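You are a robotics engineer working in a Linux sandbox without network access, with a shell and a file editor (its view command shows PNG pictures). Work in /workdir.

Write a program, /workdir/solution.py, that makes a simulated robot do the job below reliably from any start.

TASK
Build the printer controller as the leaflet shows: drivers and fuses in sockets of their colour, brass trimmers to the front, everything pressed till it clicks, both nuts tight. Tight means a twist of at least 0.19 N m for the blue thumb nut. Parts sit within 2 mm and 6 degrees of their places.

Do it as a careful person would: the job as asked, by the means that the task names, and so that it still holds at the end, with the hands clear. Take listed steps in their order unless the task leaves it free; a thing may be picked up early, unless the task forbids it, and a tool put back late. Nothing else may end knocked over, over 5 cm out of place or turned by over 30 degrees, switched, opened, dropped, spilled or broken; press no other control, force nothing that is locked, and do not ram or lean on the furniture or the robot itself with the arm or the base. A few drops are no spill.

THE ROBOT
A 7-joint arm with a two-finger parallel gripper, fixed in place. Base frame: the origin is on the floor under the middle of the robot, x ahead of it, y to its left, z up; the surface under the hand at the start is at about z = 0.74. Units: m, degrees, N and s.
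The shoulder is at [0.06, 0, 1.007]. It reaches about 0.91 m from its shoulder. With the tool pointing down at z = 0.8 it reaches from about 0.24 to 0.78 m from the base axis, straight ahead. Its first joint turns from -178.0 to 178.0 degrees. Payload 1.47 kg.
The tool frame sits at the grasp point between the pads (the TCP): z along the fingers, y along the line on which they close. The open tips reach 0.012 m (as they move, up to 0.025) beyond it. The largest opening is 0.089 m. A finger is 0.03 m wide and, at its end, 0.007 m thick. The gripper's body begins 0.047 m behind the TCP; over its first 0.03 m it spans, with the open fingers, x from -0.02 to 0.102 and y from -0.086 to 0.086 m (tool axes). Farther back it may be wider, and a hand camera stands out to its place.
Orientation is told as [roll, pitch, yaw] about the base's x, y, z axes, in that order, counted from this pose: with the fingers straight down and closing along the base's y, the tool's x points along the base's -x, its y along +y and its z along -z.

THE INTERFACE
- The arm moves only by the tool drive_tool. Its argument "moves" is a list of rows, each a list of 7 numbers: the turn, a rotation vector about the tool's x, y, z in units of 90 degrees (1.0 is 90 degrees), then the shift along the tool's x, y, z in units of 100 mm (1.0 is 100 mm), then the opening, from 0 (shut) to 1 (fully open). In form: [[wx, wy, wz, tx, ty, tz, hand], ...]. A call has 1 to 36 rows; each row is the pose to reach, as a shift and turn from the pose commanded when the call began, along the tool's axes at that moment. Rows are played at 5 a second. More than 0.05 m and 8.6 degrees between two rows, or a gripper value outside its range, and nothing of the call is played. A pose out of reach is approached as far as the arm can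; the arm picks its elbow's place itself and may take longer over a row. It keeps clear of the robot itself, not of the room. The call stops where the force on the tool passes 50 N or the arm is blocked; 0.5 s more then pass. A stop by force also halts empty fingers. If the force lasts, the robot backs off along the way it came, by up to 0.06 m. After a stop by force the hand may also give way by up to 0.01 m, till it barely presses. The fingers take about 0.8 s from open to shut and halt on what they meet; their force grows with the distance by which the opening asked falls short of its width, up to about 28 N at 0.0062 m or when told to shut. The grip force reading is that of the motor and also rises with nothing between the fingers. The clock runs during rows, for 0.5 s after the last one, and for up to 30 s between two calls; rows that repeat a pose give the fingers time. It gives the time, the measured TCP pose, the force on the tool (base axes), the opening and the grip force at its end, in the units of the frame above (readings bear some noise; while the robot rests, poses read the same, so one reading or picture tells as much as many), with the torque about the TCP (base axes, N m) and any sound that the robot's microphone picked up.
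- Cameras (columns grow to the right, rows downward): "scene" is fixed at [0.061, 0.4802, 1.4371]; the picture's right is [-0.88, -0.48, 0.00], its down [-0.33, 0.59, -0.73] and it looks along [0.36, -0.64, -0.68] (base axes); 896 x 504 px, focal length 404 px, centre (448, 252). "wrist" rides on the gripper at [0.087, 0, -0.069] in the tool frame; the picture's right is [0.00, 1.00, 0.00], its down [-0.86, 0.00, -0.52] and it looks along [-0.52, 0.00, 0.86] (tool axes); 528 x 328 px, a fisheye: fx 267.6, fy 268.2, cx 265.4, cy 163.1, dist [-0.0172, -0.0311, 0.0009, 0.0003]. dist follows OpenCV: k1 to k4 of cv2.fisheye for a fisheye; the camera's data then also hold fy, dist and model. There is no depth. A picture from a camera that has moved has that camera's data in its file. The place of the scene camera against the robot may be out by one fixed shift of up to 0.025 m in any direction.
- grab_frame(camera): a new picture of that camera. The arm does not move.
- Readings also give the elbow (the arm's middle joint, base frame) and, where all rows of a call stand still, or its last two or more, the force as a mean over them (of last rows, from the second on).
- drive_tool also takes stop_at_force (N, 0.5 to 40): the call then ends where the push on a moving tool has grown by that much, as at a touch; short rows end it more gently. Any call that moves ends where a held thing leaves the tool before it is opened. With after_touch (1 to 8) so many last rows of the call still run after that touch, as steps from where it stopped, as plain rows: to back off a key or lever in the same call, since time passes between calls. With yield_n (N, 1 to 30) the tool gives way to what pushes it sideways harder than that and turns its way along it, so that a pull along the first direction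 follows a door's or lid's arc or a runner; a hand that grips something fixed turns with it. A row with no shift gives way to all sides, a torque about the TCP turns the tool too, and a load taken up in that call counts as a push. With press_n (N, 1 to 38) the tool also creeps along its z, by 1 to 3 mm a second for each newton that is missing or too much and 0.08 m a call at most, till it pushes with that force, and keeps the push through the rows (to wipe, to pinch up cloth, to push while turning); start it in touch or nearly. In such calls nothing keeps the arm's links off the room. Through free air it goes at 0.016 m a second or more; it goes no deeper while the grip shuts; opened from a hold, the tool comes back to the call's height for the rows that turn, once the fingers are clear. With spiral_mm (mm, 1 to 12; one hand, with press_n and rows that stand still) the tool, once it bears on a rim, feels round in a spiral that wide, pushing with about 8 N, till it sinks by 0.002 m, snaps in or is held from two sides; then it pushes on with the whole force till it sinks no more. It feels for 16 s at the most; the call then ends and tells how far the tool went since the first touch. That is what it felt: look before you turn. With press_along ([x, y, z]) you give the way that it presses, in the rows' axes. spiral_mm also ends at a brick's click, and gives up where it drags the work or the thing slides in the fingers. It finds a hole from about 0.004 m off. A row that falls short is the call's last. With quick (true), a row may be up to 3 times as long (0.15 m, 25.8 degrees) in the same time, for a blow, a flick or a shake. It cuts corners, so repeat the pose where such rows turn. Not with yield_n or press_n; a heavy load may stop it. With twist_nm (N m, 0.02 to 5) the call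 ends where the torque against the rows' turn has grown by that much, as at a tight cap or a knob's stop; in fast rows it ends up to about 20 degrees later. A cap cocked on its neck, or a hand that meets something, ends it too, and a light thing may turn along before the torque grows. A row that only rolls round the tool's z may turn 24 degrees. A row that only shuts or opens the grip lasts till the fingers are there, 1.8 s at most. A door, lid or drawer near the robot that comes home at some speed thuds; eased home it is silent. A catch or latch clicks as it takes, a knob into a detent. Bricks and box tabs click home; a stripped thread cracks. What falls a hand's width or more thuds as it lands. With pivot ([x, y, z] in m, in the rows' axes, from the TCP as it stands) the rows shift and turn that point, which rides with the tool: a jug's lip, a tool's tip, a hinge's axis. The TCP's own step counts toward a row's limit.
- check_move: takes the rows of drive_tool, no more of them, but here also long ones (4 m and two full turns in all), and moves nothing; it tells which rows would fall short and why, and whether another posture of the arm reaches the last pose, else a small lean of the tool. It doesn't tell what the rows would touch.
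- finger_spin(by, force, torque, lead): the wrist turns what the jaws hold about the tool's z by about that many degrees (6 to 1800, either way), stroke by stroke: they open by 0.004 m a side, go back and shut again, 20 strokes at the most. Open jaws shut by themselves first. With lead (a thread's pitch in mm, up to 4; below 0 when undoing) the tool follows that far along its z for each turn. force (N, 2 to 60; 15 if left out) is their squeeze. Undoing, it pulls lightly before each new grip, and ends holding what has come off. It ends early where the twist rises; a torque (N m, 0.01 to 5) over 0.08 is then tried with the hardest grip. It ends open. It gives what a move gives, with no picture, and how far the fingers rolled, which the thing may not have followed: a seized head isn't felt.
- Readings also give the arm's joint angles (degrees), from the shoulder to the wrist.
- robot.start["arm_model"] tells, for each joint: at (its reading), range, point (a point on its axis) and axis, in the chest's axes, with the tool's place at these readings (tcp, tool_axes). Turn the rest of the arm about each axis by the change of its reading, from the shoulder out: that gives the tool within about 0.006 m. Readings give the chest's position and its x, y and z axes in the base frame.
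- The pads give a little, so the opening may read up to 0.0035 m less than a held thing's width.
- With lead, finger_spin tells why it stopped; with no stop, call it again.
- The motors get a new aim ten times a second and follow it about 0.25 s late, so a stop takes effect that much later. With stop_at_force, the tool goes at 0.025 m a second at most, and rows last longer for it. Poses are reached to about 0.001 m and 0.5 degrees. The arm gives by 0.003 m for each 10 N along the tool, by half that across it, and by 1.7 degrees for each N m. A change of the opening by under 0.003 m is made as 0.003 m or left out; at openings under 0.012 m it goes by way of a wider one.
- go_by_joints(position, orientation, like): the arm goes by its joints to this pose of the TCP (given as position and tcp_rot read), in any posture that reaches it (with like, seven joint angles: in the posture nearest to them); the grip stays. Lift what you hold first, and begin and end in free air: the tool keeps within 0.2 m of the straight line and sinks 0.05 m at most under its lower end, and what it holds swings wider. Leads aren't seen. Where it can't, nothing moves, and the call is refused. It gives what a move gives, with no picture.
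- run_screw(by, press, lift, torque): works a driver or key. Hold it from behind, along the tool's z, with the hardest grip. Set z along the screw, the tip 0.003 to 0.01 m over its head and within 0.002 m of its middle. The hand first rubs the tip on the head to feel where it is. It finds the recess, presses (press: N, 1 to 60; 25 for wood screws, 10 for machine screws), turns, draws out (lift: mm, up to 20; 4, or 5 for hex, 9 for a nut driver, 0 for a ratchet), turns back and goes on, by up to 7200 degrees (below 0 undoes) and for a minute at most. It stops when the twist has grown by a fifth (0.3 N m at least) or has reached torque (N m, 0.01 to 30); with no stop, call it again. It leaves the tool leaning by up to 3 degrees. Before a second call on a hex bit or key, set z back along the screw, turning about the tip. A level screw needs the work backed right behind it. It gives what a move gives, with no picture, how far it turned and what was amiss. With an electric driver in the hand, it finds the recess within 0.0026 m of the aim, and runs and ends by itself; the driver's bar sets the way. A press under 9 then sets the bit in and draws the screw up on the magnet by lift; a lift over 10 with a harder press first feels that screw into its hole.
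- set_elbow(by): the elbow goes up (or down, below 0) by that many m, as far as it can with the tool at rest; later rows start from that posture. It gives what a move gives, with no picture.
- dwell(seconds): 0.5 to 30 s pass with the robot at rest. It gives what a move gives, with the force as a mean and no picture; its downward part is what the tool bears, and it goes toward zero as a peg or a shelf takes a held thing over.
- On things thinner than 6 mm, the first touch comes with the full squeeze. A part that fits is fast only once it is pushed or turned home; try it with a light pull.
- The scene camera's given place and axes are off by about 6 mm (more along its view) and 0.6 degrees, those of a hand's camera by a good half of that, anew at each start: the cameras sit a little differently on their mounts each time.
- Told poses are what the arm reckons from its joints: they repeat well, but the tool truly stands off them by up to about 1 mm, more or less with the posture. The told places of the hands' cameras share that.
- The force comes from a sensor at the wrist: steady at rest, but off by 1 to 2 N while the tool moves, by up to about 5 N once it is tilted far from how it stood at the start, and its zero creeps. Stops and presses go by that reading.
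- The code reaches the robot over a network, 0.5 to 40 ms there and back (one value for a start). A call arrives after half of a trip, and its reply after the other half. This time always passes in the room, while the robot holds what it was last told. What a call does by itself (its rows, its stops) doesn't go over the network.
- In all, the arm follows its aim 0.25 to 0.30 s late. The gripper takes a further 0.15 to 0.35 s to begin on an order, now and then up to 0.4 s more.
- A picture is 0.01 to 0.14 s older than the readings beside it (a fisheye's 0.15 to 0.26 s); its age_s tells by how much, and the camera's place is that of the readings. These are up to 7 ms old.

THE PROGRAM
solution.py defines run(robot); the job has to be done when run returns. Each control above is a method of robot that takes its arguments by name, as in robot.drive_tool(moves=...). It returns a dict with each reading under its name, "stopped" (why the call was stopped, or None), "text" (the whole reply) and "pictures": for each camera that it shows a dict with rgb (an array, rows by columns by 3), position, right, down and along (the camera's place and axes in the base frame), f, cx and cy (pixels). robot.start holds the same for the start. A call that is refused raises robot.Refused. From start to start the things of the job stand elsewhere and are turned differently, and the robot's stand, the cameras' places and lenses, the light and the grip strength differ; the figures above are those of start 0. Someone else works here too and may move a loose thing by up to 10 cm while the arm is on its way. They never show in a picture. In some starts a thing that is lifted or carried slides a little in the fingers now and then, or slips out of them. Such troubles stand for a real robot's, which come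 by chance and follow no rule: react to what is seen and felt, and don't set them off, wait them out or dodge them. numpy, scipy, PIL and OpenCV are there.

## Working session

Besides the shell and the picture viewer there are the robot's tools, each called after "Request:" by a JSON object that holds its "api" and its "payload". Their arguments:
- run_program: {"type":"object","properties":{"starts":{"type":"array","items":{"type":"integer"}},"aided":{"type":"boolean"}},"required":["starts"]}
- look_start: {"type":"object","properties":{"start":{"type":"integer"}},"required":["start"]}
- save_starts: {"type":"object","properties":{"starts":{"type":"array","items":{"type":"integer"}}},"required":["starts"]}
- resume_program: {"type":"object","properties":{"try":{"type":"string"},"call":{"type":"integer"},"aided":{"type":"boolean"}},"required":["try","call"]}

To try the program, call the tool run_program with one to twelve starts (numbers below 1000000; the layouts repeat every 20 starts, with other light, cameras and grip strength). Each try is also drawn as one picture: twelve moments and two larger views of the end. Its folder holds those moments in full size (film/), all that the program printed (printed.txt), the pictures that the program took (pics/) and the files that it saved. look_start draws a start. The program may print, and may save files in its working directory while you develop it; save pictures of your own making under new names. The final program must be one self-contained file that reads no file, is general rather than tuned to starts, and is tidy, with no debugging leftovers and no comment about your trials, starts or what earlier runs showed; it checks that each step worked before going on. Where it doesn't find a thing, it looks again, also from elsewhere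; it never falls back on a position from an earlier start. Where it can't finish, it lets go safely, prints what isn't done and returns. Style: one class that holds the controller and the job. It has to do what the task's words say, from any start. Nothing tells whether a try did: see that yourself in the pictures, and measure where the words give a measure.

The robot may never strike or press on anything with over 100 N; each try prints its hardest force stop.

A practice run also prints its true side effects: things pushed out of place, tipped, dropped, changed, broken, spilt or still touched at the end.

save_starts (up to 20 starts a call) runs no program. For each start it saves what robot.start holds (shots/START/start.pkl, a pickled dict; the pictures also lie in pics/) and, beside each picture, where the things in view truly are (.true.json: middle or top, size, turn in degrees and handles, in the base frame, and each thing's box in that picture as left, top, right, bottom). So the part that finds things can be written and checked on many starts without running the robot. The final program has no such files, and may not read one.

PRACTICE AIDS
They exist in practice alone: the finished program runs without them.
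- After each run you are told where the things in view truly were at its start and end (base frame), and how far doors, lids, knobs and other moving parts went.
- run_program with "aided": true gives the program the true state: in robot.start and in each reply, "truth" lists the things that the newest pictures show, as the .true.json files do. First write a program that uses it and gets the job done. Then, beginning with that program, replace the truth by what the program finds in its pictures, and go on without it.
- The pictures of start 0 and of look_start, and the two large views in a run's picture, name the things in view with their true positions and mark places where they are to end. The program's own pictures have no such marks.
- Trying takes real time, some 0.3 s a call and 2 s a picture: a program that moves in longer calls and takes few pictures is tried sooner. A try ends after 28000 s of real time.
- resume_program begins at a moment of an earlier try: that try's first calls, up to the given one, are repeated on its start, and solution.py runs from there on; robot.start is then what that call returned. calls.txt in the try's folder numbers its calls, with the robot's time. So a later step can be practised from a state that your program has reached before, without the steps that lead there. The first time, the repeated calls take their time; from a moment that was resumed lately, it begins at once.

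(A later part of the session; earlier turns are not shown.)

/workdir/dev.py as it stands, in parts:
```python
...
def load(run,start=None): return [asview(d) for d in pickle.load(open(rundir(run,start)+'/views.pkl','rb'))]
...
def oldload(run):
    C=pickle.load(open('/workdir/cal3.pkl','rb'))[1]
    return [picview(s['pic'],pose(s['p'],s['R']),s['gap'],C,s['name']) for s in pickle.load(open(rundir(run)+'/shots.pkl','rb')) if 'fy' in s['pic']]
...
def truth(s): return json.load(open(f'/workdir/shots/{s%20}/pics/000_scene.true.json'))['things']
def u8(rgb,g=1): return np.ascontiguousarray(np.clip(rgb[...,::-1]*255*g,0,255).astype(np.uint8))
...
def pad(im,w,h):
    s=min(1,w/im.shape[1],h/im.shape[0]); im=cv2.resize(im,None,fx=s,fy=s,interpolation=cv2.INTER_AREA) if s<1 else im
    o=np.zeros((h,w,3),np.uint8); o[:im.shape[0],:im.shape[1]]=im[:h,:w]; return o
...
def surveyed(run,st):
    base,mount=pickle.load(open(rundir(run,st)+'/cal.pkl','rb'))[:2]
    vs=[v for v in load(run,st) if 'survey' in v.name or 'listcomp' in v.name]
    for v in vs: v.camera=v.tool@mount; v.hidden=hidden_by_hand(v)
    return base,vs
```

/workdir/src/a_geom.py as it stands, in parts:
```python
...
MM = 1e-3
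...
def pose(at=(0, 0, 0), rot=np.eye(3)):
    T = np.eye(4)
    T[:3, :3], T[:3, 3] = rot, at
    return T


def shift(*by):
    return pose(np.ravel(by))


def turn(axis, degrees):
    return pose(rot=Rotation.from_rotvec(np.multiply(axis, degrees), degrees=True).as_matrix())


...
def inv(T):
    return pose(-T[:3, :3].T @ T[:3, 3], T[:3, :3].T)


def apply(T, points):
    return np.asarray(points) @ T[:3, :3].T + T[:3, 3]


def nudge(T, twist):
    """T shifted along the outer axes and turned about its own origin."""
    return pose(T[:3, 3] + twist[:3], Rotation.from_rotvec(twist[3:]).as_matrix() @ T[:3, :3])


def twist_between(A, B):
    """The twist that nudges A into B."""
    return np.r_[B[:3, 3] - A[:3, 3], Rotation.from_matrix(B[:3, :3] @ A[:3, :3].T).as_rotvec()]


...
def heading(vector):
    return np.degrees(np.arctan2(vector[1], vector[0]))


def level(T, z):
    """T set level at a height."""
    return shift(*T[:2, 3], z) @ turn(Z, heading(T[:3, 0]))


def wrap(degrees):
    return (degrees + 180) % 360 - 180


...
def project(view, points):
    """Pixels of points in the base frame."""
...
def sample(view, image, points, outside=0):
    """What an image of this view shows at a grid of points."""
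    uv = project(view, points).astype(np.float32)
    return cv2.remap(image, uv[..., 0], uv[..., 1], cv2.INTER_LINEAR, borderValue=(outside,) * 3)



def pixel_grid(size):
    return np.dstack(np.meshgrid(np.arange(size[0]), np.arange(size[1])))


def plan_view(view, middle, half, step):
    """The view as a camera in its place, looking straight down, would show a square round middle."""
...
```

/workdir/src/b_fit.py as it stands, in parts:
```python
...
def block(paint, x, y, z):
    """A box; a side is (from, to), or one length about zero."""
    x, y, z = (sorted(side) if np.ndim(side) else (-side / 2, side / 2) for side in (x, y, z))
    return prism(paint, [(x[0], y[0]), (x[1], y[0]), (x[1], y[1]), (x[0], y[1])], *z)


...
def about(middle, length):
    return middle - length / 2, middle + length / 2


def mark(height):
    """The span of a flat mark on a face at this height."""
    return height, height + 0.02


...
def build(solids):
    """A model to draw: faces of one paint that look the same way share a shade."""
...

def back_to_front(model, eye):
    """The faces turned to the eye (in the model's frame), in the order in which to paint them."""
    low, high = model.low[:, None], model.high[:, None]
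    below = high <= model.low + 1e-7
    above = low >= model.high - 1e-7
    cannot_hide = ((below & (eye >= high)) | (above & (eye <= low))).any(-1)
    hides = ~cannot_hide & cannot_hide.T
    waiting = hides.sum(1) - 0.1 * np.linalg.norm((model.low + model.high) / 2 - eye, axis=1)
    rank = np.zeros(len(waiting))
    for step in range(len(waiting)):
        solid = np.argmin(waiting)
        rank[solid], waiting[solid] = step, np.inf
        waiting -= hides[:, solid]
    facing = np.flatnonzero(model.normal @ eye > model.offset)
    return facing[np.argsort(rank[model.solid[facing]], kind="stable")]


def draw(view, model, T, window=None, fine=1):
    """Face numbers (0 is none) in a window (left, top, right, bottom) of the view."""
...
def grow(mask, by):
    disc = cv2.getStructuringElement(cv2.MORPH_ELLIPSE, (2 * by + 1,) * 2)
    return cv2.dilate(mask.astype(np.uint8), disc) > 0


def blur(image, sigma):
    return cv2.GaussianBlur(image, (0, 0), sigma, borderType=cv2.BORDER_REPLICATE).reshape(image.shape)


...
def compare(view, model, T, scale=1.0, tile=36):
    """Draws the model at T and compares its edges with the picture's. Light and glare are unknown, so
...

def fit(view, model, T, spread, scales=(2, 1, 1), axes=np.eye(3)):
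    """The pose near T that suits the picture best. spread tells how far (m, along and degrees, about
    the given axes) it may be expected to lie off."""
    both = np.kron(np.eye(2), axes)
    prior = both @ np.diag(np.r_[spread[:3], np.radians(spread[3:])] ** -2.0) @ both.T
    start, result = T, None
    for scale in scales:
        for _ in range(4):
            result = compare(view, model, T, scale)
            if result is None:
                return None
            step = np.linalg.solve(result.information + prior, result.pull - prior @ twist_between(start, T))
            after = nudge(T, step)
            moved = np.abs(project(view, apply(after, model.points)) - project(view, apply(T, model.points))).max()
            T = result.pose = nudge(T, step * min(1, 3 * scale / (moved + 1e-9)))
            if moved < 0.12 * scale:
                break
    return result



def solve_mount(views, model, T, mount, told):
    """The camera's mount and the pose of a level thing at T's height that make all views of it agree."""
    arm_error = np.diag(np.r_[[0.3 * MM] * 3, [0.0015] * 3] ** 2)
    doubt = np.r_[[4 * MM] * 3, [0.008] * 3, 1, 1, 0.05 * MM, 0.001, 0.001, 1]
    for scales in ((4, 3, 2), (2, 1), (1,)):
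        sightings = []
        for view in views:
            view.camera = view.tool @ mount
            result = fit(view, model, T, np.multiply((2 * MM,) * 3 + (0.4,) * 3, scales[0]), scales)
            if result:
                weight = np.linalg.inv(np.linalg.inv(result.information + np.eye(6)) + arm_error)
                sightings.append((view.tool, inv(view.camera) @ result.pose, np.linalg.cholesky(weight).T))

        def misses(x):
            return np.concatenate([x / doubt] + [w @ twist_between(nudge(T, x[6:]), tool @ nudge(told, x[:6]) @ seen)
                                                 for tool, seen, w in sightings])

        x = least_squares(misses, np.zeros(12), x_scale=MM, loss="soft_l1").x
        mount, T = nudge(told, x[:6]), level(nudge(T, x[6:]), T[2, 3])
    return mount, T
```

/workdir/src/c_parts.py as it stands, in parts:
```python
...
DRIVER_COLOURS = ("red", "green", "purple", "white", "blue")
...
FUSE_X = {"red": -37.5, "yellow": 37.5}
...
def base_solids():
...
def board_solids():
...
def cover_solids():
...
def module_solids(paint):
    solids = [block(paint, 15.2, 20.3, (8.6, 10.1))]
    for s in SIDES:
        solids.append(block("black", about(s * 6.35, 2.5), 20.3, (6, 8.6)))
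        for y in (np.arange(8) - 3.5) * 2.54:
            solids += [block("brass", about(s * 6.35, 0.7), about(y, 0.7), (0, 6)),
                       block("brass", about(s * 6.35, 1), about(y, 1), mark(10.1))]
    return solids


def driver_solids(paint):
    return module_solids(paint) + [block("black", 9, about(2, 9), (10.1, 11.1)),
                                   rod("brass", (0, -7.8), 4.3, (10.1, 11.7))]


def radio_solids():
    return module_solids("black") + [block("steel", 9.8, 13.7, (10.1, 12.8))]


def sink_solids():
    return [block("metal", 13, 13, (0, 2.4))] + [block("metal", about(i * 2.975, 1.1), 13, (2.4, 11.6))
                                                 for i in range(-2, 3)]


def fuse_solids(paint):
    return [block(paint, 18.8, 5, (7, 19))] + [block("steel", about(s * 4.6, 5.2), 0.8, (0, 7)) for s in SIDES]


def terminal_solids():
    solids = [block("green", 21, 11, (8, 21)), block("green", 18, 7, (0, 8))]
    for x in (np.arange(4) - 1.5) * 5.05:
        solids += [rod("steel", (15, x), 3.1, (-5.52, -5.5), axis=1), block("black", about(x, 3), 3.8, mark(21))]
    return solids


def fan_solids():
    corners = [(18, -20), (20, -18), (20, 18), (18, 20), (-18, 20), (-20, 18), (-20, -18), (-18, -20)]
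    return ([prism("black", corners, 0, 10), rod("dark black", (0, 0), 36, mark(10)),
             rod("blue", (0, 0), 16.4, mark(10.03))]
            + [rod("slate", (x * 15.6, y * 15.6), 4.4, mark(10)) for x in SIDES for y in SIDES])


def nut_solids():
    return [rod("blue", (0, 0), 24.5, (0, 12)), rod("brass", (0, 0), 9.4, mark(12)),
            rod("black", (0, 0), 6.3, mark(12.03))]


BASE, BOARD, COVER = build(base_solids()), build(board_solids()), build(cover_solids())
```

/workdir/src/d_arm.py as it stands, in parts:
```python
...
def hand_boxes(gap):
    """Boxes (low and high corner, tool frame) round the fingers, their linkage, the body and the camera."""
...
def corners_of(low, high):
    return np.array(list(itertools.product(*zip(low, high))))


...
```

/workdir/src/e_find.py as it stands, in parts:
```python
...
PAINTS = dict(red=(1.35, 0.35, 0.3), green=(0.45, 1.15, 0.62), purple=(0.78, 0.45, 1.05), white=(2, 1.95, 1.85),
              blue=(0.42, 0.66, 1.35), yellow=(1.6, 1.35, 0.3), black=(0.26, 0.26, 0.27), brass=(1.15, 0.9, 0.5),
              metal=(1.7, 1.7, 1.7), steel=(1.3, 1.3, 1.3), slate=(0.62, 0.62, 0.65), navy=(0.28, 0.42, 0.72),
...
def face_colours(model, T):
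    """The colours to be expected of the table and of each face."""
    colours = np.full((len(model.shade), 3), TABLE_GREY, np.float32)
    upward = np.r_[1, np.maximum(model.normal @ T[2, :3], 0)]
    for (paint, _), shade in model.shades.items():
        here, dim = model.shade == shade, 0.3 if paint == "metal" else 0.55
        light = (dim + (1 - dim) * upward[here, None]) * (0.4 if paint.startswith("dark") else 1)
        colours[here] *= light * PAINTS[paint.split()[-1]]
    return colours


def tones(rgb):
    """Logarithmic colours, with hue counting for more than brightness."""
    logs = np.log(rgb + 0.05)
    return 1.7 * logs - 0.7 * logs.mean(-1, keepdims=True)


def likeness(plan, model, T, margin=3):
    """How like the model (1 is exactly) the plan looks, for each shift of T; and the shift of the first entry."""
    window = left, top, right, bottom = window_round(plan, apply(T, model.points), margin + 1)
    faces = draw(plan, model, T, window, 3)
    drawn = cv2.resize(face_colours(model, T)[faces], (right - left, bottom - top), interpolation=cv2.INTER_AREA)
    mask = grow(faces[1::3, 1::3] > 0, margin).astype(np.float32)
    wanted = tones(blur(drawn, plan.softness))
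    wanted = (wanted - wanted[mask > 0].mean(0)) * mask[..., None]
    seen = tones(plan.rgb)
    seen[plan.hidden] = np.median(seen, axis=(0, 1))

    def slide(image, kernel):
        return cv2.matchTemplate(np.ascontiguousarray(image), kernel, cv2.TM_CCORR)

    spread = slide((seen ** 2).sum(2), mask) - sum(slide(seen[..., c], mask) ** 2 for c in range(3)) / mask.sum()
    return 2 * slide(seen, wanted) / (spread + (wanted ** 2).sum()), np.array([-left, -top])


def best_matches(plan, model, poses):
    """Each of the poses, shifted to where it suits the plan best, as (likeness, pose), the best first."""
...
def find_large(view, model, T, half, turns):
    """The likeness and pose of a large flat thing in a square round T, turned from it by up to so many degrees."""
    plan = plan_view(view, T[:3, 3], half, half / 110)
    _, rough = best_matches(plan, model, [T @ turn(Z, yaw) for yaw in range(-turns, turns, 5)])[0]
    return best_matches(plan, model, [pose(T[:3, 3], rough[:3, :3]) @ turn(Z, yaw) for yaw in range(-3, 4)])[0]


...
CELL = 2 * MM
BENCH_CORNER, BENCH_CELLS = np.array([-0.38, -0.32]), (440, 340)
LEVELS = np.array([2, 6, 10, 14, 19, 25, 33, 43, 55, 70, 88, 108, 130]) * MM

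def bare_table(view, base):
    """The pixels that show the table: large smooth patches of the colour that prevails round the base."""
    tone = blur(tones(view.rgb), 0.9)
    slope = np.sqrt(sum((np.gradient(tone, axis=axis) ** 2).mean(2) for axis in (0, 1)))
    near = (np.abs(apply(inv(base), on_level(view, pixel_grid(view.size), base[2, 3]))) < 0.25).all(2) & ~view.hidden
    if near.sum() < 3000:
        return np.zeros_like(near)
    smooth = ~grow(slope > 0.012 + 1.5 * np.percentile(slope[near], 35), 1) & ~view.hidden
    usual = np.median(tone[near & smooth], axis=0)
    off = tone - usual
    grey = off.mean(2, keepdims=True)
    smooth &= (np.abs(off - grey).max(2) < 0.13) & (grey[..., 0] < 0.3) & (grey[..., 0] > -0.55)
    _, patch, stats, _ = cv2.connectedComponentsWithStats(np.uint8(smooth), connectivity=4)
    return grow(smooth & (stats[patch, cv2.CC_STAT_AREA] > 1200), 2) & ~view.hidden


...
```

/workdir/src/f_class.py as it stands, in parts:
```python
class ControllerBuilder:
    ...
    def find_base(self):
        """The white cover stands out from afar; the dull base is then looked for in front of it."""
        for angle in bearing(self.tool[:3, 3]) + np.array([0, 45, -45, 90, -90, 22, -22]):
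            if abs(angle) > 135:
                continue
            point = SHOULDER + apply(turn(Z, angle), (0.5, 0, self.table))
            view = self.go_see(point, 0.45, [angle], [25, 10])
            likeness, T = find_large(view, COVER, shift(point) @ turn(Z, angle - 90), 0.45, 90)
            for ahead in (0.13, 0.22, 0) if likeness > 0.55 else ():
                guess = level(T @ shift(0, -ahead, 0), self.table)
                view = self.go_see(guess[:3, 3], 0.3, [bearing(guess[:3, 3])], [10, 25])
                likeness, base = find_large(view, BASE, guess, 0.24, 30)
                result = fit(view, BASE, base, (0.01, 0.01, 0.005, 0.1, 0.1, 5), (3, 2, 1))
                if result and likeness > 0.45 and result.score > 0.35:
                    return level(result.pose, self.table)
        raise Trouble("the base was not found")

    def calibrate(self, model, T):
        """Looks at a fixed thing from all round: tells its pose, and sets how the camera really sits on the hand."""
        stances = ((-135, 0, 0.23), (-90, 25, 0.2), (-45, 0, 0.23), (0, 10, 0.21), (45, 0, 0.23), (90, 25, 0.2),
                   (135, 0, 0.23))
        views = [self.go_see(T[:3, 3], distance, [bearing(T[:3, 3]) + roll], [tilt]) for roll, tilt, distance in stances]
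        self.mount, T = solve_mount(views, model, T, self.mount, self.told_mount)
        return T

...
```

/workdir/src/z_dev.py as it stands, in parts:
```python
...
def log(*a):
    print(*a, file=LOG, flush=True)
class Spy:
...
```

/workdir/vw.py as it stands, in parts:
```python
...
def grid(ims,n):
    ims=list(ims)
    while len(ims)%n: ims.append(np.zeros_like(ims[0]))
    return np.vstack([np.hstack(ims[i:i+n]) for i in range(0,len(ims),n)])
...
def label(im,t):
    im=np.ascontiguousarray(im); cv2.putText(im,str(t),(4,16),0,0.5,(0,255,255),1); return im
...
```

View /workdir/v/a.png

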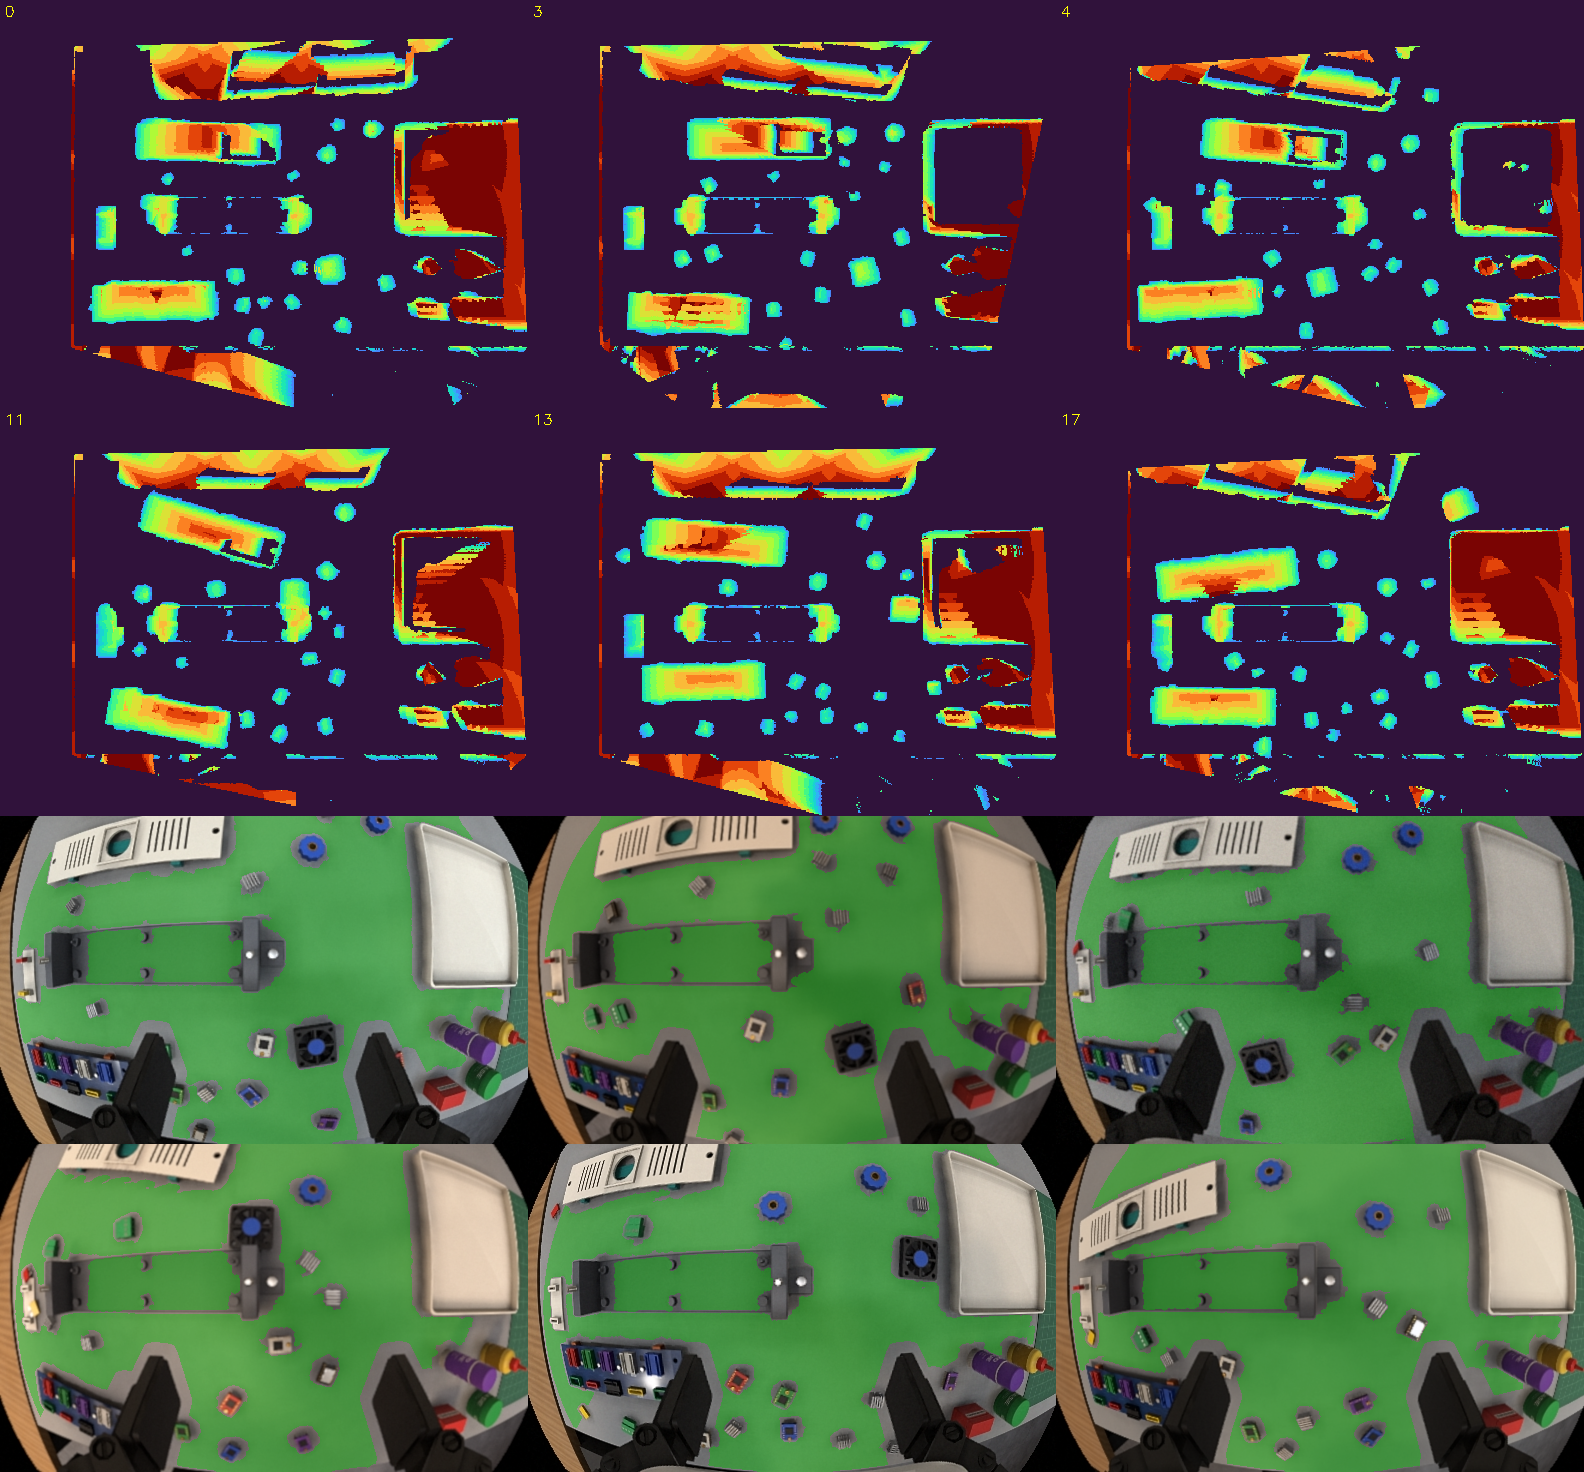

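```bash
cd /workdir && python3 - <<'E'
s=open('src/e_find.py').read()
a=s.index("def bare_table(")
s=s[:a]+'''def table_tone(views, base):
    """The colour that prevails round the base."""
    points = bench_points(base, 0)[60:260:4, 80:330:4]
    seen = [sample(view, tones(view.rgb), points)[sample(view, np.float32(~view.hidden), points) > 0.9] for view in views]
    return np.median(np.concatenate(seen), axis=0)


def bare_table(view, usual):
    """The pixels that show the table: large smooth patches of its usual colour."""
    tone = blur(tones(view.rgb), 0.9)
    slope = np.sqrt(sum((np.gradient(tone, axis=axis) ** 2).mean(2) for axis in (0, 1)))
    grey = (tone - usual).mean(2)
    alike = (np.abs(tone - usual - grey[..., None]).max(2) < 0.13) & (grey < 0.25) & (grey > -0.55) & ~view.hidden
    if not alike.any():
        return alike
    smooth = alike & ~grow(slope > 0.012 + 1.5 * np.percentile(slope[alike], 35), 1)
    _, patch, stats, _ = cv2.connectedComponentsWithStats(np.uint8(smooth), connectivity=4)
    return grow(smooth & (stats[patch, cv2.CC_STAT_AREA] > 1200), 2) & ~view.hidden


def bench_points(base, z):
    cells = BENCH_CORNER + pixel_grid(BENCH_CELLS) * CELL
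    return apply(base, np.dstack([cells, np.full(cells.shape[:2], z)]))


def height_map(views, base):
    """How high things may stand on each cell: space is empty where any view sees the table through it.
    Also gives the cells that belong to the bench."""
    usual = table_tone(views, base)
    masks = [np.dstack([bare_table(view, usual), ~view.hidden]).astype(np.float32) for view in views]
    heights = np.zeros(BENCH_CELLS[::-1], np.float32)
    for z, above in zip(LEVELS, np.r_[LEVELS[1:], 0.2]):
        points = bench_points(base, z)
        bare, seen = sum((sample(view, mask, points) > 0.5) * 1 for view, mask in zip(views, masks)).transpose(2, 0, 1)
        if z == LEVELS[0]:
            _, patch, stats, _ = cv2.connectedComponentsWithStats(np.uint8(~grow(bare <= 0.6 * seen, 2)))
            outline = cv2.convexHull(cv2.findNonZero(np.uint8(patch == 1 + stats[1:, cv2.CC_STAT_AREA].argmax())))
            bench = grow(cv2.fillConvexPoly(np.zeros(patch.shape, np.uint8), outline, 1), 2)
        heights[(bare == 0) & (seen > 0) & bench & (heights > z - 20 * MM)] = (z + above) / 2
    return heights, bench


def solid_heights(model, T, base):
    """The height map of a level model."""
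    local = apply(inv(T), bench_points(base, 0))
    heights = np.zeros(local.shape[:2], np.float32)
    for low, high in zip(model.low, model.high):
        over = ((local[..., :2] > low[:2] - CELL / 2) & (local[..., :2] < high[:2] + CELL / 2)).all(2)
        heights[over] = np.maximum(heights[over], high[2] + T[2, 3] - base[2, 3])
    return heights


def spots_on(taken, base):
    """Points that cover all small things in a map of taken cells."""
    inside = cv2.distanceTransform(np.uint8(taken), cv2.DIST_L2, 5) * CELL
    inside = blur(inside * ~grow(inside > 34 * MM, 18), 1)
    points, spots = bench_points(base, 0), []
    while inside.max() > 4 * MM:
        spots.append(points[np.unravel_index(inside.argmax(), inside.shape)])
        inside[np.linalg.norm(points - spots[-1], axis=2) < max(13 * MM, inside.max())] = 0
    return spots


def resting(model, up):
    """The pose in which a model rests on the origin's level with one of its axes up."""
    T = pose(rot=Rotation.align_vectors([Z], [up])[0].as_matrix())
    points = apply(T, model.points)
    return shift(*-(points.min(0) + points.max(0))[:2] / 2, -points[:, 2].min()) @ T


def find_small(view, part, rests, spot, search, turn_step=15):
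    """How like a part the view looks within some distance of a spot: (likeness, pose), the best first."""
    step = max(np.linalg.norm(view.camera[:3, 3] - spot) / view.focal[0], part.radius / 26)
    plan = plan_view(view, spot + 6 * MM * Z, search + part.radius + 14 * step, step)
    return best_matches(plan, part.model, [shift(spot) @ turn(Z, yaw) @ rest for rest, period in rests
                                           for yaw in range(0, period, turn_step)])


def views_of(views, spot):
    """The views that show a spot, those from straight above first."""
    def clear(view):
        ring = spot + 15 * MM * np.array([[X, Y, -X, -Y, 0 * Z]])
        return sample(view, np.float32(view.hidden), ring, outside=1).max() == 0

    return sorted(filter(clear, views), key=lambda view: np.linalg.norm(view.camera[:3, 3] - spot))
'''
open('src/e_find.py','w').write(s)
E
cat > t.py <<'E'
from dev import *
def mk(name,solids,ups):
    m=build(solids); r=np.linalg.norm(np.ptp(m.points,axis=0))/2
    return Record(name=name,model=m,radius=r,rests=[(shift(0,0,dz)@resting(m,u),p) for u,p,dz in ups])
parts=[mk(c+' stepper driver',driver_solids(c),[(Z,360,0)]) for c in DRIVER_COLOURS]+[mk('small heat sink',sink_solids(),[(Z,180,0)]),mk('radio module',radio_solids(),[(Z,180,0)])]
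parts+=[mk(c+' fuse',fuse_solids(c),[(Z,180,.005),(Y,360,0.001)]) for c in FUSE_X]+[mk('green terminal block',terminal_solids(),[(Y,360,0),(-Y,360,0)]),mk('fan',fan_solids(),[(Z,90,0)]),mk('nut',nut_solids(),[(Z,15,0)])]
ims=[]
for run,st in [('010',0)]+[('011',s) for s in (3,4,11,13,17)]:
    base,vs=surveyed(run,st); tr=truth(st)
    H,bench=height_map(vs,base)
    known=solid_heights(BASE,base,base)
    for m,t in ((COVER,tr[0]),(BOARD,tr[1])):
        known=np.maximum(known,solid_heights(m,shift(*t['centre'][:2],0.752)@turn(Z,t['yaw']),base))
    sp=spots_on((H>0)&~grow(known>0,2),base)
    im=cv2.applyColorMap(np.uint8(np.sqrt(np.clip(H/0.14,0,1))*255),cv2.COLORMAP_TURBO)
    for s in sp: cv2.circle(im,tuple(int(a) for a in (apply(inv(base),s)[:2]-BENCH_CORNER)/CELL),1,(255,255,255),-1)
    ims.append(label(cv2.resize(im[::-1],None,fx=1.2,fy=1.2,interpolation=cv2.INTER_NEAREST),st))
    t0=time.time(); out=[]
    for p in parts:
        f=[]
        for s in sp:
            w=views_of(vs,s)
            if w: f.append(find_small(w[0],p,p.rests,s,0.008,45)[0])
        f.sort(key=lambda a:-a[0]); g=[]
        for l,T in f:
            c=apply(T,p.model.points).mean(0)
            if all(np.linalg.norm(c-k[1])>0.012 for k in g): g.append((l,c))
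        ok=lambda c:any(t['name']==p.name and np.hypot(*(c[:2]-t['centre'][:2]))<0.008 for t in tr)
        out.append(p.name.replace(' stepper driver','')[-9:]+':'+' '.join(f"{l*100:.0f}{'*' if ok(c) else ''}" for l,c in g[:{'small heat sink':8,'green terminal block':3,'nut':3}.get(p.name,2)]))
    print(st,len(sp),round(time.time()-t0),' | '.join(out))
cv2.imwrite('v/a.png',grid(ims,3))
E
python3 t.py
```

```text
0 131 30 red:78* 48 | green:79* 53 | purple:65 55 | white:88* 50 | blue:78* 53 | heat sink:69* 68* 68* 65 60 59 59 59 | io module:64* 57 | red fuse:88* 65 | llow fuse:81* 59 | nal block:88 60* 57 | fan:84 49 | nut:85 83 43
3 122 30 red:60* 51 | green:85* 55 | purple:62 60 | white:78* 59 | blue:72* 56 | heat sink:79 75* 69* 67 62 61 61* 56 | io module:69* 59 | red fuse:84* 62 | llow fuse:82* 62 | nal block:80* 58 56 | fan:78 37 | nut:89 76 38
4 131 33 red:74* 54 | green:90* 61 | purple:73* 69 | white:88* 68 | blue:83* 60 | heat sink:77* 71* 68 63 61 60* 60 59 | io module:71* 50 | red fuse:93 63 | llow fuse:83* 61 | nal block:83* 59 58 | fan:78 32 | nut:88 71 40
11 94 23 red:75* 58 | green:83* 52 | purple:68* 53 | white:88* 49 | blue:61* 60 | heat sink:83* 82* 79* 75* 66* 64 57 55 | io module:70* 62 | red fuse:94* 63 | llow fuse:80* 61 | nal block:88* 84 57 | fan:80 32 | nut:93 84 38
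13 82 19 red:82* 56 | green:74* 65 | purple:83* 70 | white:92* 66 | blue:77* 71 | heat sink:64 64 62 60 59 58* 57 57* | io module:73* 57 | red fuse:90 64 | llow fuse:67* 59 | nal block:86 61* 55 | fan:83 35 | nut:91 76 46
17 125 30 red:91* 48 | green:61* 55 | purple:71* 57 | white:79* 52 | blue:61 61* | heat sink:83* 75* 68* 63 60* 60 59 58 | io module:60* 53 | red fuse:86* 69 | llow fuse:90* 59 | nal block:74* 59 53 | fan:76 40 | nut:93 78 43
```

View /workdir/v/a.png

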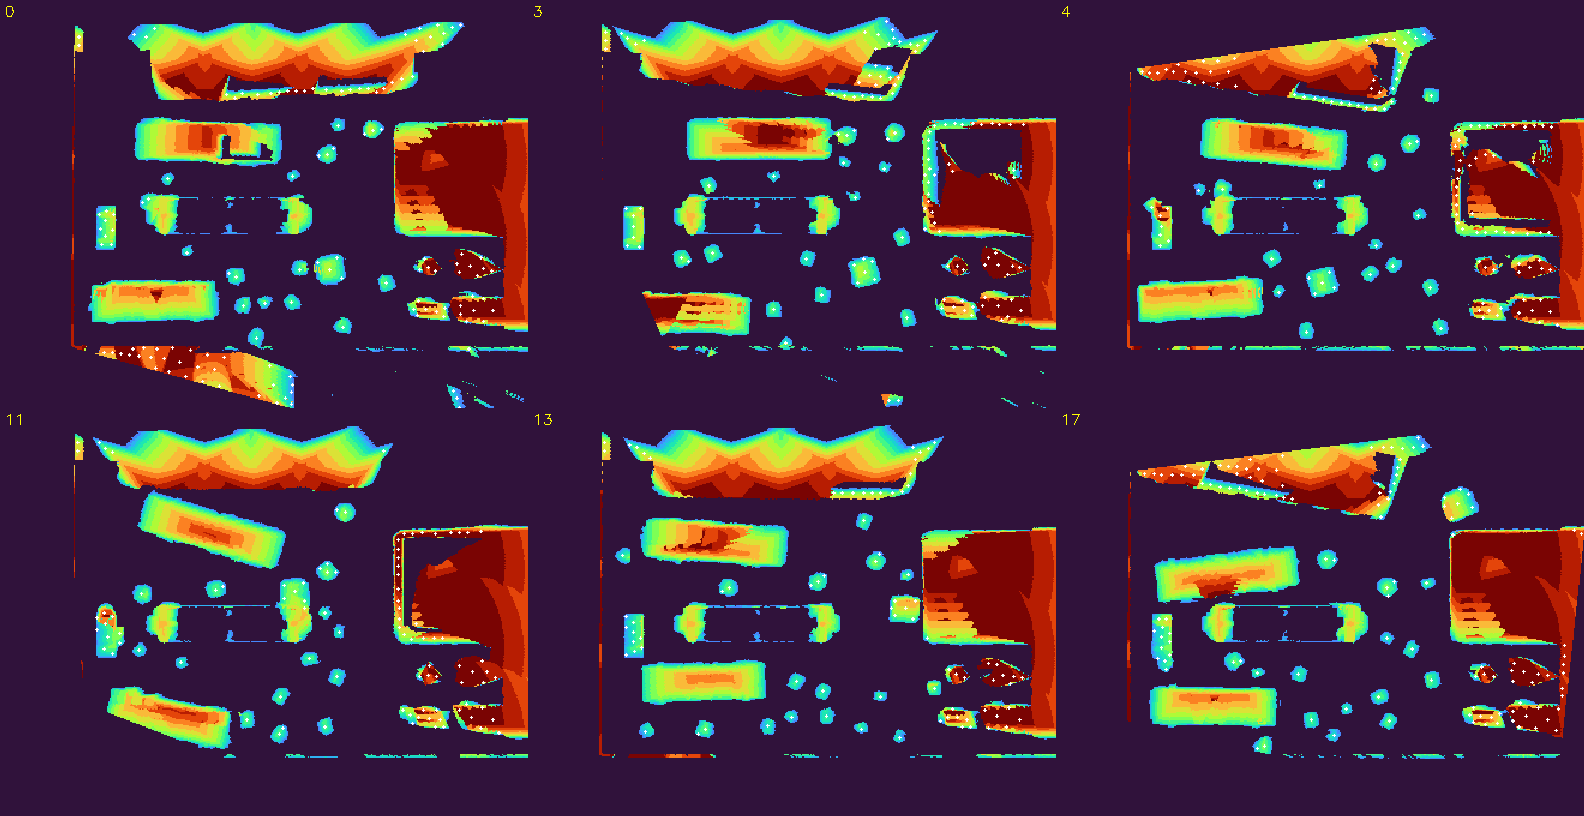

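```bash
cd /workdir && cat > t2.py <<'E'
from dev import *
def mk(name,solids,ups):
    m=build(solids); r=np.linalg.norm(np.ptp(m.points,axis=0))/2
    return Record(name=name,model=m,radius=r,rests=[(shift(0,0,dz)@resting(m,u),p) for u,p,dz in ups])
parts=[mk(c+' stepper driver',driver_solids(c),[(Z,360,0)]) for c in DRIVER_COLOURS]+[mk('small heat sink',sink_solids(),[(Z,180,0)]),mk('radio module',radio_solids(),[(Z,180,0)])]
parts+=[mk(c+' fuse',fuse_solids(c),[(Z,180,.005),(Y,360,0.001)]) for c in FUSE_X]+[mk('green terminal block',terminal_solids(),[(Y,360,0),(-Y,360,0)]),mk('fan',fan_solids(),[(Z,90,0)]),mk('nut',nut_solids(),[(Z,15,0)])]
PB={p.name:p for p in parts}
E
cat > t.py <<'E'
from t2 import *
rows=[]
for run,st in [('011',s) for s in (3,4,11,13,17)]:
    base,vs=surveyed(run,st); a=[];b=[]
    for t in truth(st)[2:]:
        p=PB[t['name']]; s=np.r_[t['centre'][:2],0.74]; v=views_of(vs,s)[0]
        l,T=find_small(v,p,p.rests,s,0.004,15)[0]
        plan=plan_view(v,s+6*MM*Z,0.022,0.00044)
        tab=np.median(plan.rgb,axis=(0,1))
        a.append(label(pad(u8(plan.rgb/tab*0.45),110,110),f'{l:.2f}'))
        f=draw(plan,p.model,T,None,3); d=cv2.resize(face_colours(p.model,T)[f],plan.size,interpolation=cv2.INTER_AREA)
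        b.append(pad(u8(blur(d,plan.softness)),110,110))
    rows+=[np.hstack(a[:14]),np.hstack(b[:14])]
cv2.imwrite('v/a.png',np.vstack(rows))
E
python3 t.py
```

```text
(no output)
```

View /workdir/v/a.png

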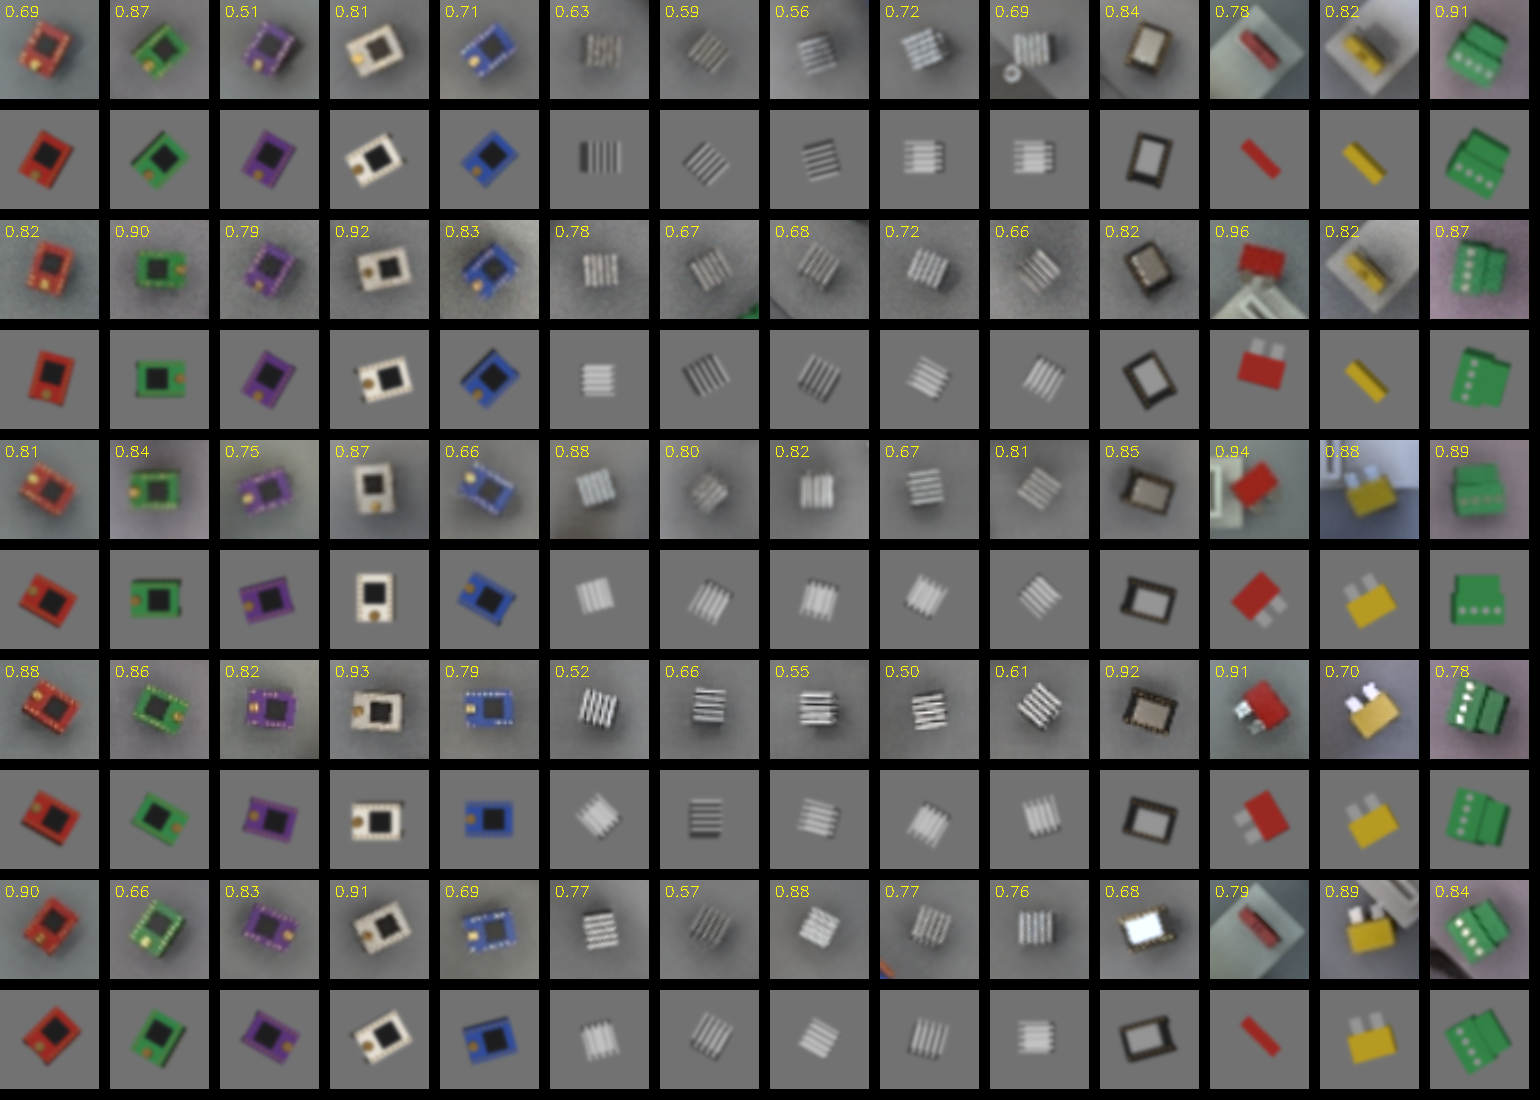

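```bash
cd /workdir && python3 - <<'E'
s=open('src/e_find.py').read()
s=s.replace('black=(0.26, 0.26, 0.27), brass=(1.15, 0.9, 0.5),','black=(0.33, 0.33, 0.34), brass=(1.5, 1.25, 0.75),')
s=s.replace('''0.3 if paint == "metal" else 0.55''','''0.3 if paint.endswith("metal") else 0.55''')
s=s.replace('''    faces = draw(plan, model, T, window, 3)
    drawn = cv2.resize(face_colours(model, T)[faces], (right - left, bottom - top), interpolation=cv2.INTER_AREA)
    mask = grow(faces[1::3, 1::3] > 0, margin).astype(np.float32)
    wanted = tones(blur(drawn, plan.softness))
''','''    faces = draw(plan, model, T, window, 4)
    drawn, solid = (cv2.resize(image, (right - left, bottom - top), interpolation=cv2.INTER_AREA)
                    for image in (face_colours(model, T)[faces], np.float32(faces > 0)))
    shadow = 0.5 * blur(solid, 5 * MM / plan.step) * (1 - solid)
    mask = grow(solid > 0.5, margin).astype(np.float32)
    wanted = tones(blur(drawn * (1 - shadow[..., None]), plan.softness))
''')
s=s.replace("def likeness(plan, model, T, margin=3):","def likeness(plan, model, T, margin=4):")
s=s.replace('''            _, patch, stats, _ = cv2.connectedComponentsWithStats(np.uint8(~grow(bare <= 0.6 * seen, 2)))
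            outline = cv2.convexHull(cv2.findNonZero(np.uint8(patch == 1 + stats[1:, cv2.CC_STAT_AREA].argmax())))
            bench = grow(cv2.fillConvexPoly(np.zeros(patch.shape, np.uint8), outline, 1), 2)
''','''            stats = cv2.connectedComponentsWithStats(np.uint8(~grow(bare <= 0.7 * seen, 3)))[2][1:]
            left, top, width, depth, _ = stats[stats[:, cv2.CC_STAT_AREA].argmax()]
            bench = np.zeros(bare.shape, bool)
            bench[max(top - 2, 0):top + depth + 2, max(left - 2, 0):left + width + 2] = True
''')
a=s.index("def resting("); b=s.index("def find_small(")
rest=s[a:b]; s=s[:a]+s[b:]
s=s.replace("search + part.radius + 14 * step","search + part.radius + 16 * step")
open('src/e_find.py','w').write(s)

s=open('src/b_fit.py').read()
s=s.replace("def back_to_front(",rest+"def back_to_front(")
a=s.index("def fit(view"); b=s.index("def solve_mount")
s=s[:a]+'''def fit(views, model, T, spread, scales=(2, 1, 1), axes=np.eye(3)):
    """The pose near T that suits the pictures best. spread tells how far (mm along, then degrees about
    the given axes) it may be expected to lie off."""
    both = np.kron(np.eye(2), axes)
    prior = both @ np.diag(np.r_[np.multiply(spread[:3], MM), np.radians(spread[3:])] ** -2.0) @ both.T
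    start = T
    for scale in scales:
        for _ in range(4):
            results = [result for view in views if (result := compare(view, model, T, scale))]
            if not results:
                return None
            information = sum(result.information for result in results)
            pull = sum(result.pull for result in results) - prior @ twist_between(start, T)
            step = np.linalg.solve(information + prior, pull)
            before, after = (project(views[0], apply(S, model.points)) for S in (T, nudge(T, step)))
            moved = np.abs(after - before).max()
            T = nudge(T, step * min(1, 3 * scale / (moved + 1e-9)))
            if moved < 0.12 * scale:
                break
    return Record(pose=T, information=information, score=np.mean([result.score for result in results]))


'''+s[b:]
s=s.replace("fit(view, model, T, np.multiply((2 * MM,) * 3 + (0.4,) * 3, scales[0]), scales)","fit([view], model, T, np.multiply((2, 2, 2, 0.4, 0.4, 0.4), scales[0]), scales)")
open('src/b_fit.py','w').write(s)

s=open('src/c_parts.py').read()
s=s.replace('''    return [block("metal", 13, 13, (0, 2.4))] + [block("metal", about(i * 2.975, 1.1), 13, (2.4, 11.6))
                                                 for i in range(-2, 3)]''','''    return ([block("metal", 13, 13, (0, 2.4)), block("dark metal", 13, 13, mark(2.4))]
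            + [block("metal", about(i * 2.975, 1.1), 13, (2.42, 11.6)) for i in range(-2, 3)])''')
s=s.replace('block("brass", about(s * 6.35, 1), about(y, 1), mark(10.1))','block("brass", about(s * 6.35, 1.2), about(y, 1.2), mark(10.1))')
s=s[:s.index("BASE, BOARD, COVER =")]+'''def kind(name, solids, period, tips, rests=(Z,)):
    """A kind of part. It looks the same after a turn by period; the fingertips reach down to the height tips
    on it; rests are the axes that may point up as it lies ready."""
    model = build(solids)
    size = np.ptp(model.points, axis=0)
    return Record(name=name, model=model, size=size, radius=np.linalg.norm(size) / 2, period=period, tips=tips * MM,
                  rests=[(resting(model, up), period if up is Z else 360) for up in rests])


BASE = build(base_solids())
BOARD = kind("board", board_solids(), 360, -4)
COVER = kind("cover", cover_solids(), 180, -4)
DRIVERS = [kind(paint + " driver", driver_solids(paint), 360, 7) for paint in DRIVER_COLOURS]
SINK = kind("heat sink", sink_solids(), 180, 3)
FUSES = [kind(paint + " fuse", fuse_solids(paint), 180, 10, (Z, Y)) for paint in FUSE_X]
RADIO = kind("radio module", radio_solids(), 180, 7)
TERMINAL = kind("terminal block", terminal_solids(), 360, 11, (Z, Y, -Y))
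FAN = kind("fan", fan_solids(), 90, 5)
NUT = kind("thumb nut", nut_solids(), 15, 3)
SMALL_PARTS = [*DRIVERS, SINK, *FUSES, RADIO, TERMINAL, FAN, NUT]
'''
open('src/c_parts.py','w').write(s)
s=open('src/f_class.py').read()
s=s.replace("find_large(view, COVER,","find_large(view, COVER.model,").replace("fit(view, BASE, base, (0.01, 0.01, 0.005, 0.1, 0.1, 5), (3, 2, 1))","fit([view], BASE, base, (10, 10, 5, 0.1, 0.1, 5), (3, 2, 1))")
open('src/f_class.py','w').write(s)
E
cat >> dev.py <<'E'
PB={p.name.replace(' driver',' stepper driver').replace('heat sink','small heat sink').replace('terminal','green terminal'):p for p in SMALL_PARTS}
E
cat > t.py <<'E'
from dev import *
ims=[]
for run,st in [('010',0)]+[('011',s) for s in (3,4,11,13,17)]:
    base,vs=surveyed(run,st); tr=truth(st)
    H,bench=height_map(vs,base)
    known=solid_heights(BASE,base,base); t0=time.time(); big=[]
    for p,t in ((COVER,tr[0]),(BOARD,tr[1])):
        l,T=max((find_large(v,p.model,level(shift(v.camera[:3,3])@pose(rot=base[:3,:3]),0.752),0.22,p.period//2) for v in vs),key=lambda m:m[0])
        big.append((round(l,2),np.round((T[:2,3]-t['centre'][:2])*1000).tolist(),round(wrap(heading(T[:3,0])-t['yaw']))))
        known=np.maximum(known,solid_heights(p.model,T,base))
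    print(big,round(time.time()-t0))
    low=(H>0)&~grow(known>0,2)
    sp=spots_on(low,base)
    cell=lambda s:tuple(int(a) for a in (apply(inv(base),s)[:2]-BENCH_CORNER)/CELL)
    sp=[s for s in sp if H[cell(s)[::-1]]<0.065]
    im=cv2.applyColorMap(np.uint8(np.sqrt(np.clip(H/0.14,0,1))*255),cv2.COLORMAP_TURBO)
    for s in sp: cv2.circle(im,cell(s),1,(255,255,255),-1)
    ims.append(label(cv2.resize(im[::-1],None,fx=1.2,fy=1.2,interpolation=cv2.INTER_NEAREST),st))
    t0=time.time(); out=[]
    for name,p in PB.items():
        f=[]
        for s in sp:
            w=views_of(vs,s)
            if w: f.append(find_small(w[0],p,p.rests,s,0.008,45)[0])
        f.sort(key=lambda a:-a[0]); g=[]
        for l,T in f:
            c=apply(T,p.model.points).mean(0)
            if all(np.linalg.norm(c-k[1])>0.012 for k in g): g.append((l,c))
        ok=lambda c:any(t['name']==name and np.hypot(*(c[:2]-t['centre'][:2]))<0.008 for t in tr)
        out.append(p.name.replace(' driver','')[-9:]+':'+' '.join(f"{l*100:.0f}{'*' if ok(c) else ''}" for l,c in g[:{'heat sink':8,'terminal block':3,'thumb nut':3}.get(p.name,2)]))
    print(st,len(sp),round(time.time()-t0),' | '.join(out))
cv2.imwrite('v/a.png',grid(ims,3))
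E
python3 t.py
```

```text
[(0.81, [-1.0, -1.0], 0), (0.66, [-3.0, 1.0], -1)] 16
0 74 20 red:80* 49 | green:85* 50 | purple:71 65* | white:90* 47 | blue:87* 53 | heat sink:75* 66 62 59 56* 55 54* 51 | red fuse:88* 65 | llow fuse:80* 51 | io module:68* 56 | nal block:94 65* 58 | fan:87 39 | thumb nut:88 88 40
[(0.83, [-3.0, 0.0], 0), (0.6, [1.0, -3.0], 0)] 17
3 94 25 red:69* 51 | green:92* 51 | purple:70 58 | white:80* 49 | blue:83* 52 | heat sink:78 74* 71* 65* 64* 61 57 55 | red fuse:84* 62 | llow fuse:82* 41 | io module:75* 67 | nal block:83* 64 63 | fan:84 42 | thumb nut:90 81 38
[(0.76, [0.0, -1.0], 0), (0.56, [2.0, -0.0], 0)] 18
4 85 23 red:80* 56 | green:92* 55 | purple:79* 73 | white:89* 53 | blue:89* 63 | heat sink:66* 63 62* 62 61 58* 57 57 | red fuse:92 63 | llow fuse:83* 57 | io module:71* 58 | nal block:85* 60 58 | fan:84 36 | thumb nut:90 78 35
[(0.82, [-1.0, 0.0], 1), (0.61, [-2.0, -4.0], 0)] 18
11 60 17 red:83* 60 | green:89* 49 | purple:73* 59 | white:90* 44 | blue:70* 60 | heat sink:71* 61 60* 59* 59 56* 55 52 | red fuse:92* 63 | llow fuse:79 56 | io module:71* 59 | nal block:90* 87 56 | fan:83 35 | thumb nut:93 88 33
[(0.81, [0.0, -0.0], 0), (0.78, [2.0, 1.0], -2)] 18
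13 70 19 red:87* 56 | green:77* 60 | purple:87* 70 | white:94* 54 | blue:86* 72 | heat sink:66* 62 61 60 57 57* 54* 52 | red fuse:90* 63 | llow fuse:73* 55 | io module:72* 59 | nal block:89 65* 56 | fan:88 41 | thumb nut:89 81 40
[(0.87, [-1.0, 2.0], 0), (0.57, [2.0, -1.0], 0)] 19
17 92 26 red:93* 46 | green:73* 46 | purple:75* 59 | white:80* 48 | blue:72* 62 | heat sink:64 62* 60 57 56* 56 55 54 | red fuse:86* 70 | llow fuse:90* 46 | io module:68 65* | nal block:82* 65 49 | fan:81 39 | thumb nut:92 84 34
```

```bash
cd /workdir
cat > t.py <<'E'
from dev import *
vs=oldload('008')+oldload('007'); print([(v.name,v.gap) for v in vs])
C=pickle.load(open('cal3.pkl','rb'))[1]
ims=[]
for v in [vs[0],vs[4],vs[3],vs[7],vs[8],load('010',0)[4]]:
    if v.name.startswith('go'): v.camera=v.tool@pickle.load(open('runs/010_start0/cal.pkl','rb'))[1]
    else: v.camera=shift(-0.00065,-0.0001,0)@v.camera
    im=cv2.resize(u8(v.rgb,2.2),None,fx=2,fy=2,interpolation=cv2.INTER_CUBIC)
    for box in hand_boxes(v.gap)[:6]:
        o=cv2.convexHull(np.round(project(v,apply(v.tool,corners_of(*box)))*2+.5).astype(np.int32)); cv2.polylines(im,[o],True,(0,255,255),1)
    ims.append(label(im[300:,130:930][::-1,::-1],f'{v.name} {v.gap}'))
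cv2.imwrite('v/a.png',grid(ims,2))
E
python3 t.py
```

```text
[('grip', 0.0205), ('over', 0.0205), ('pressed', 0.0205), ('driver', 0.0257), ('grip', 0.0132), ('over', 0.0132), ('sink', 0.0221), ('grip', 0.0581), ('held', 0.0581), ('over', 0.0581), ('touch', 0.0581), ('pressed', 0.0581), ('pressed', 0.0581), ('board', 0.0709)]
```

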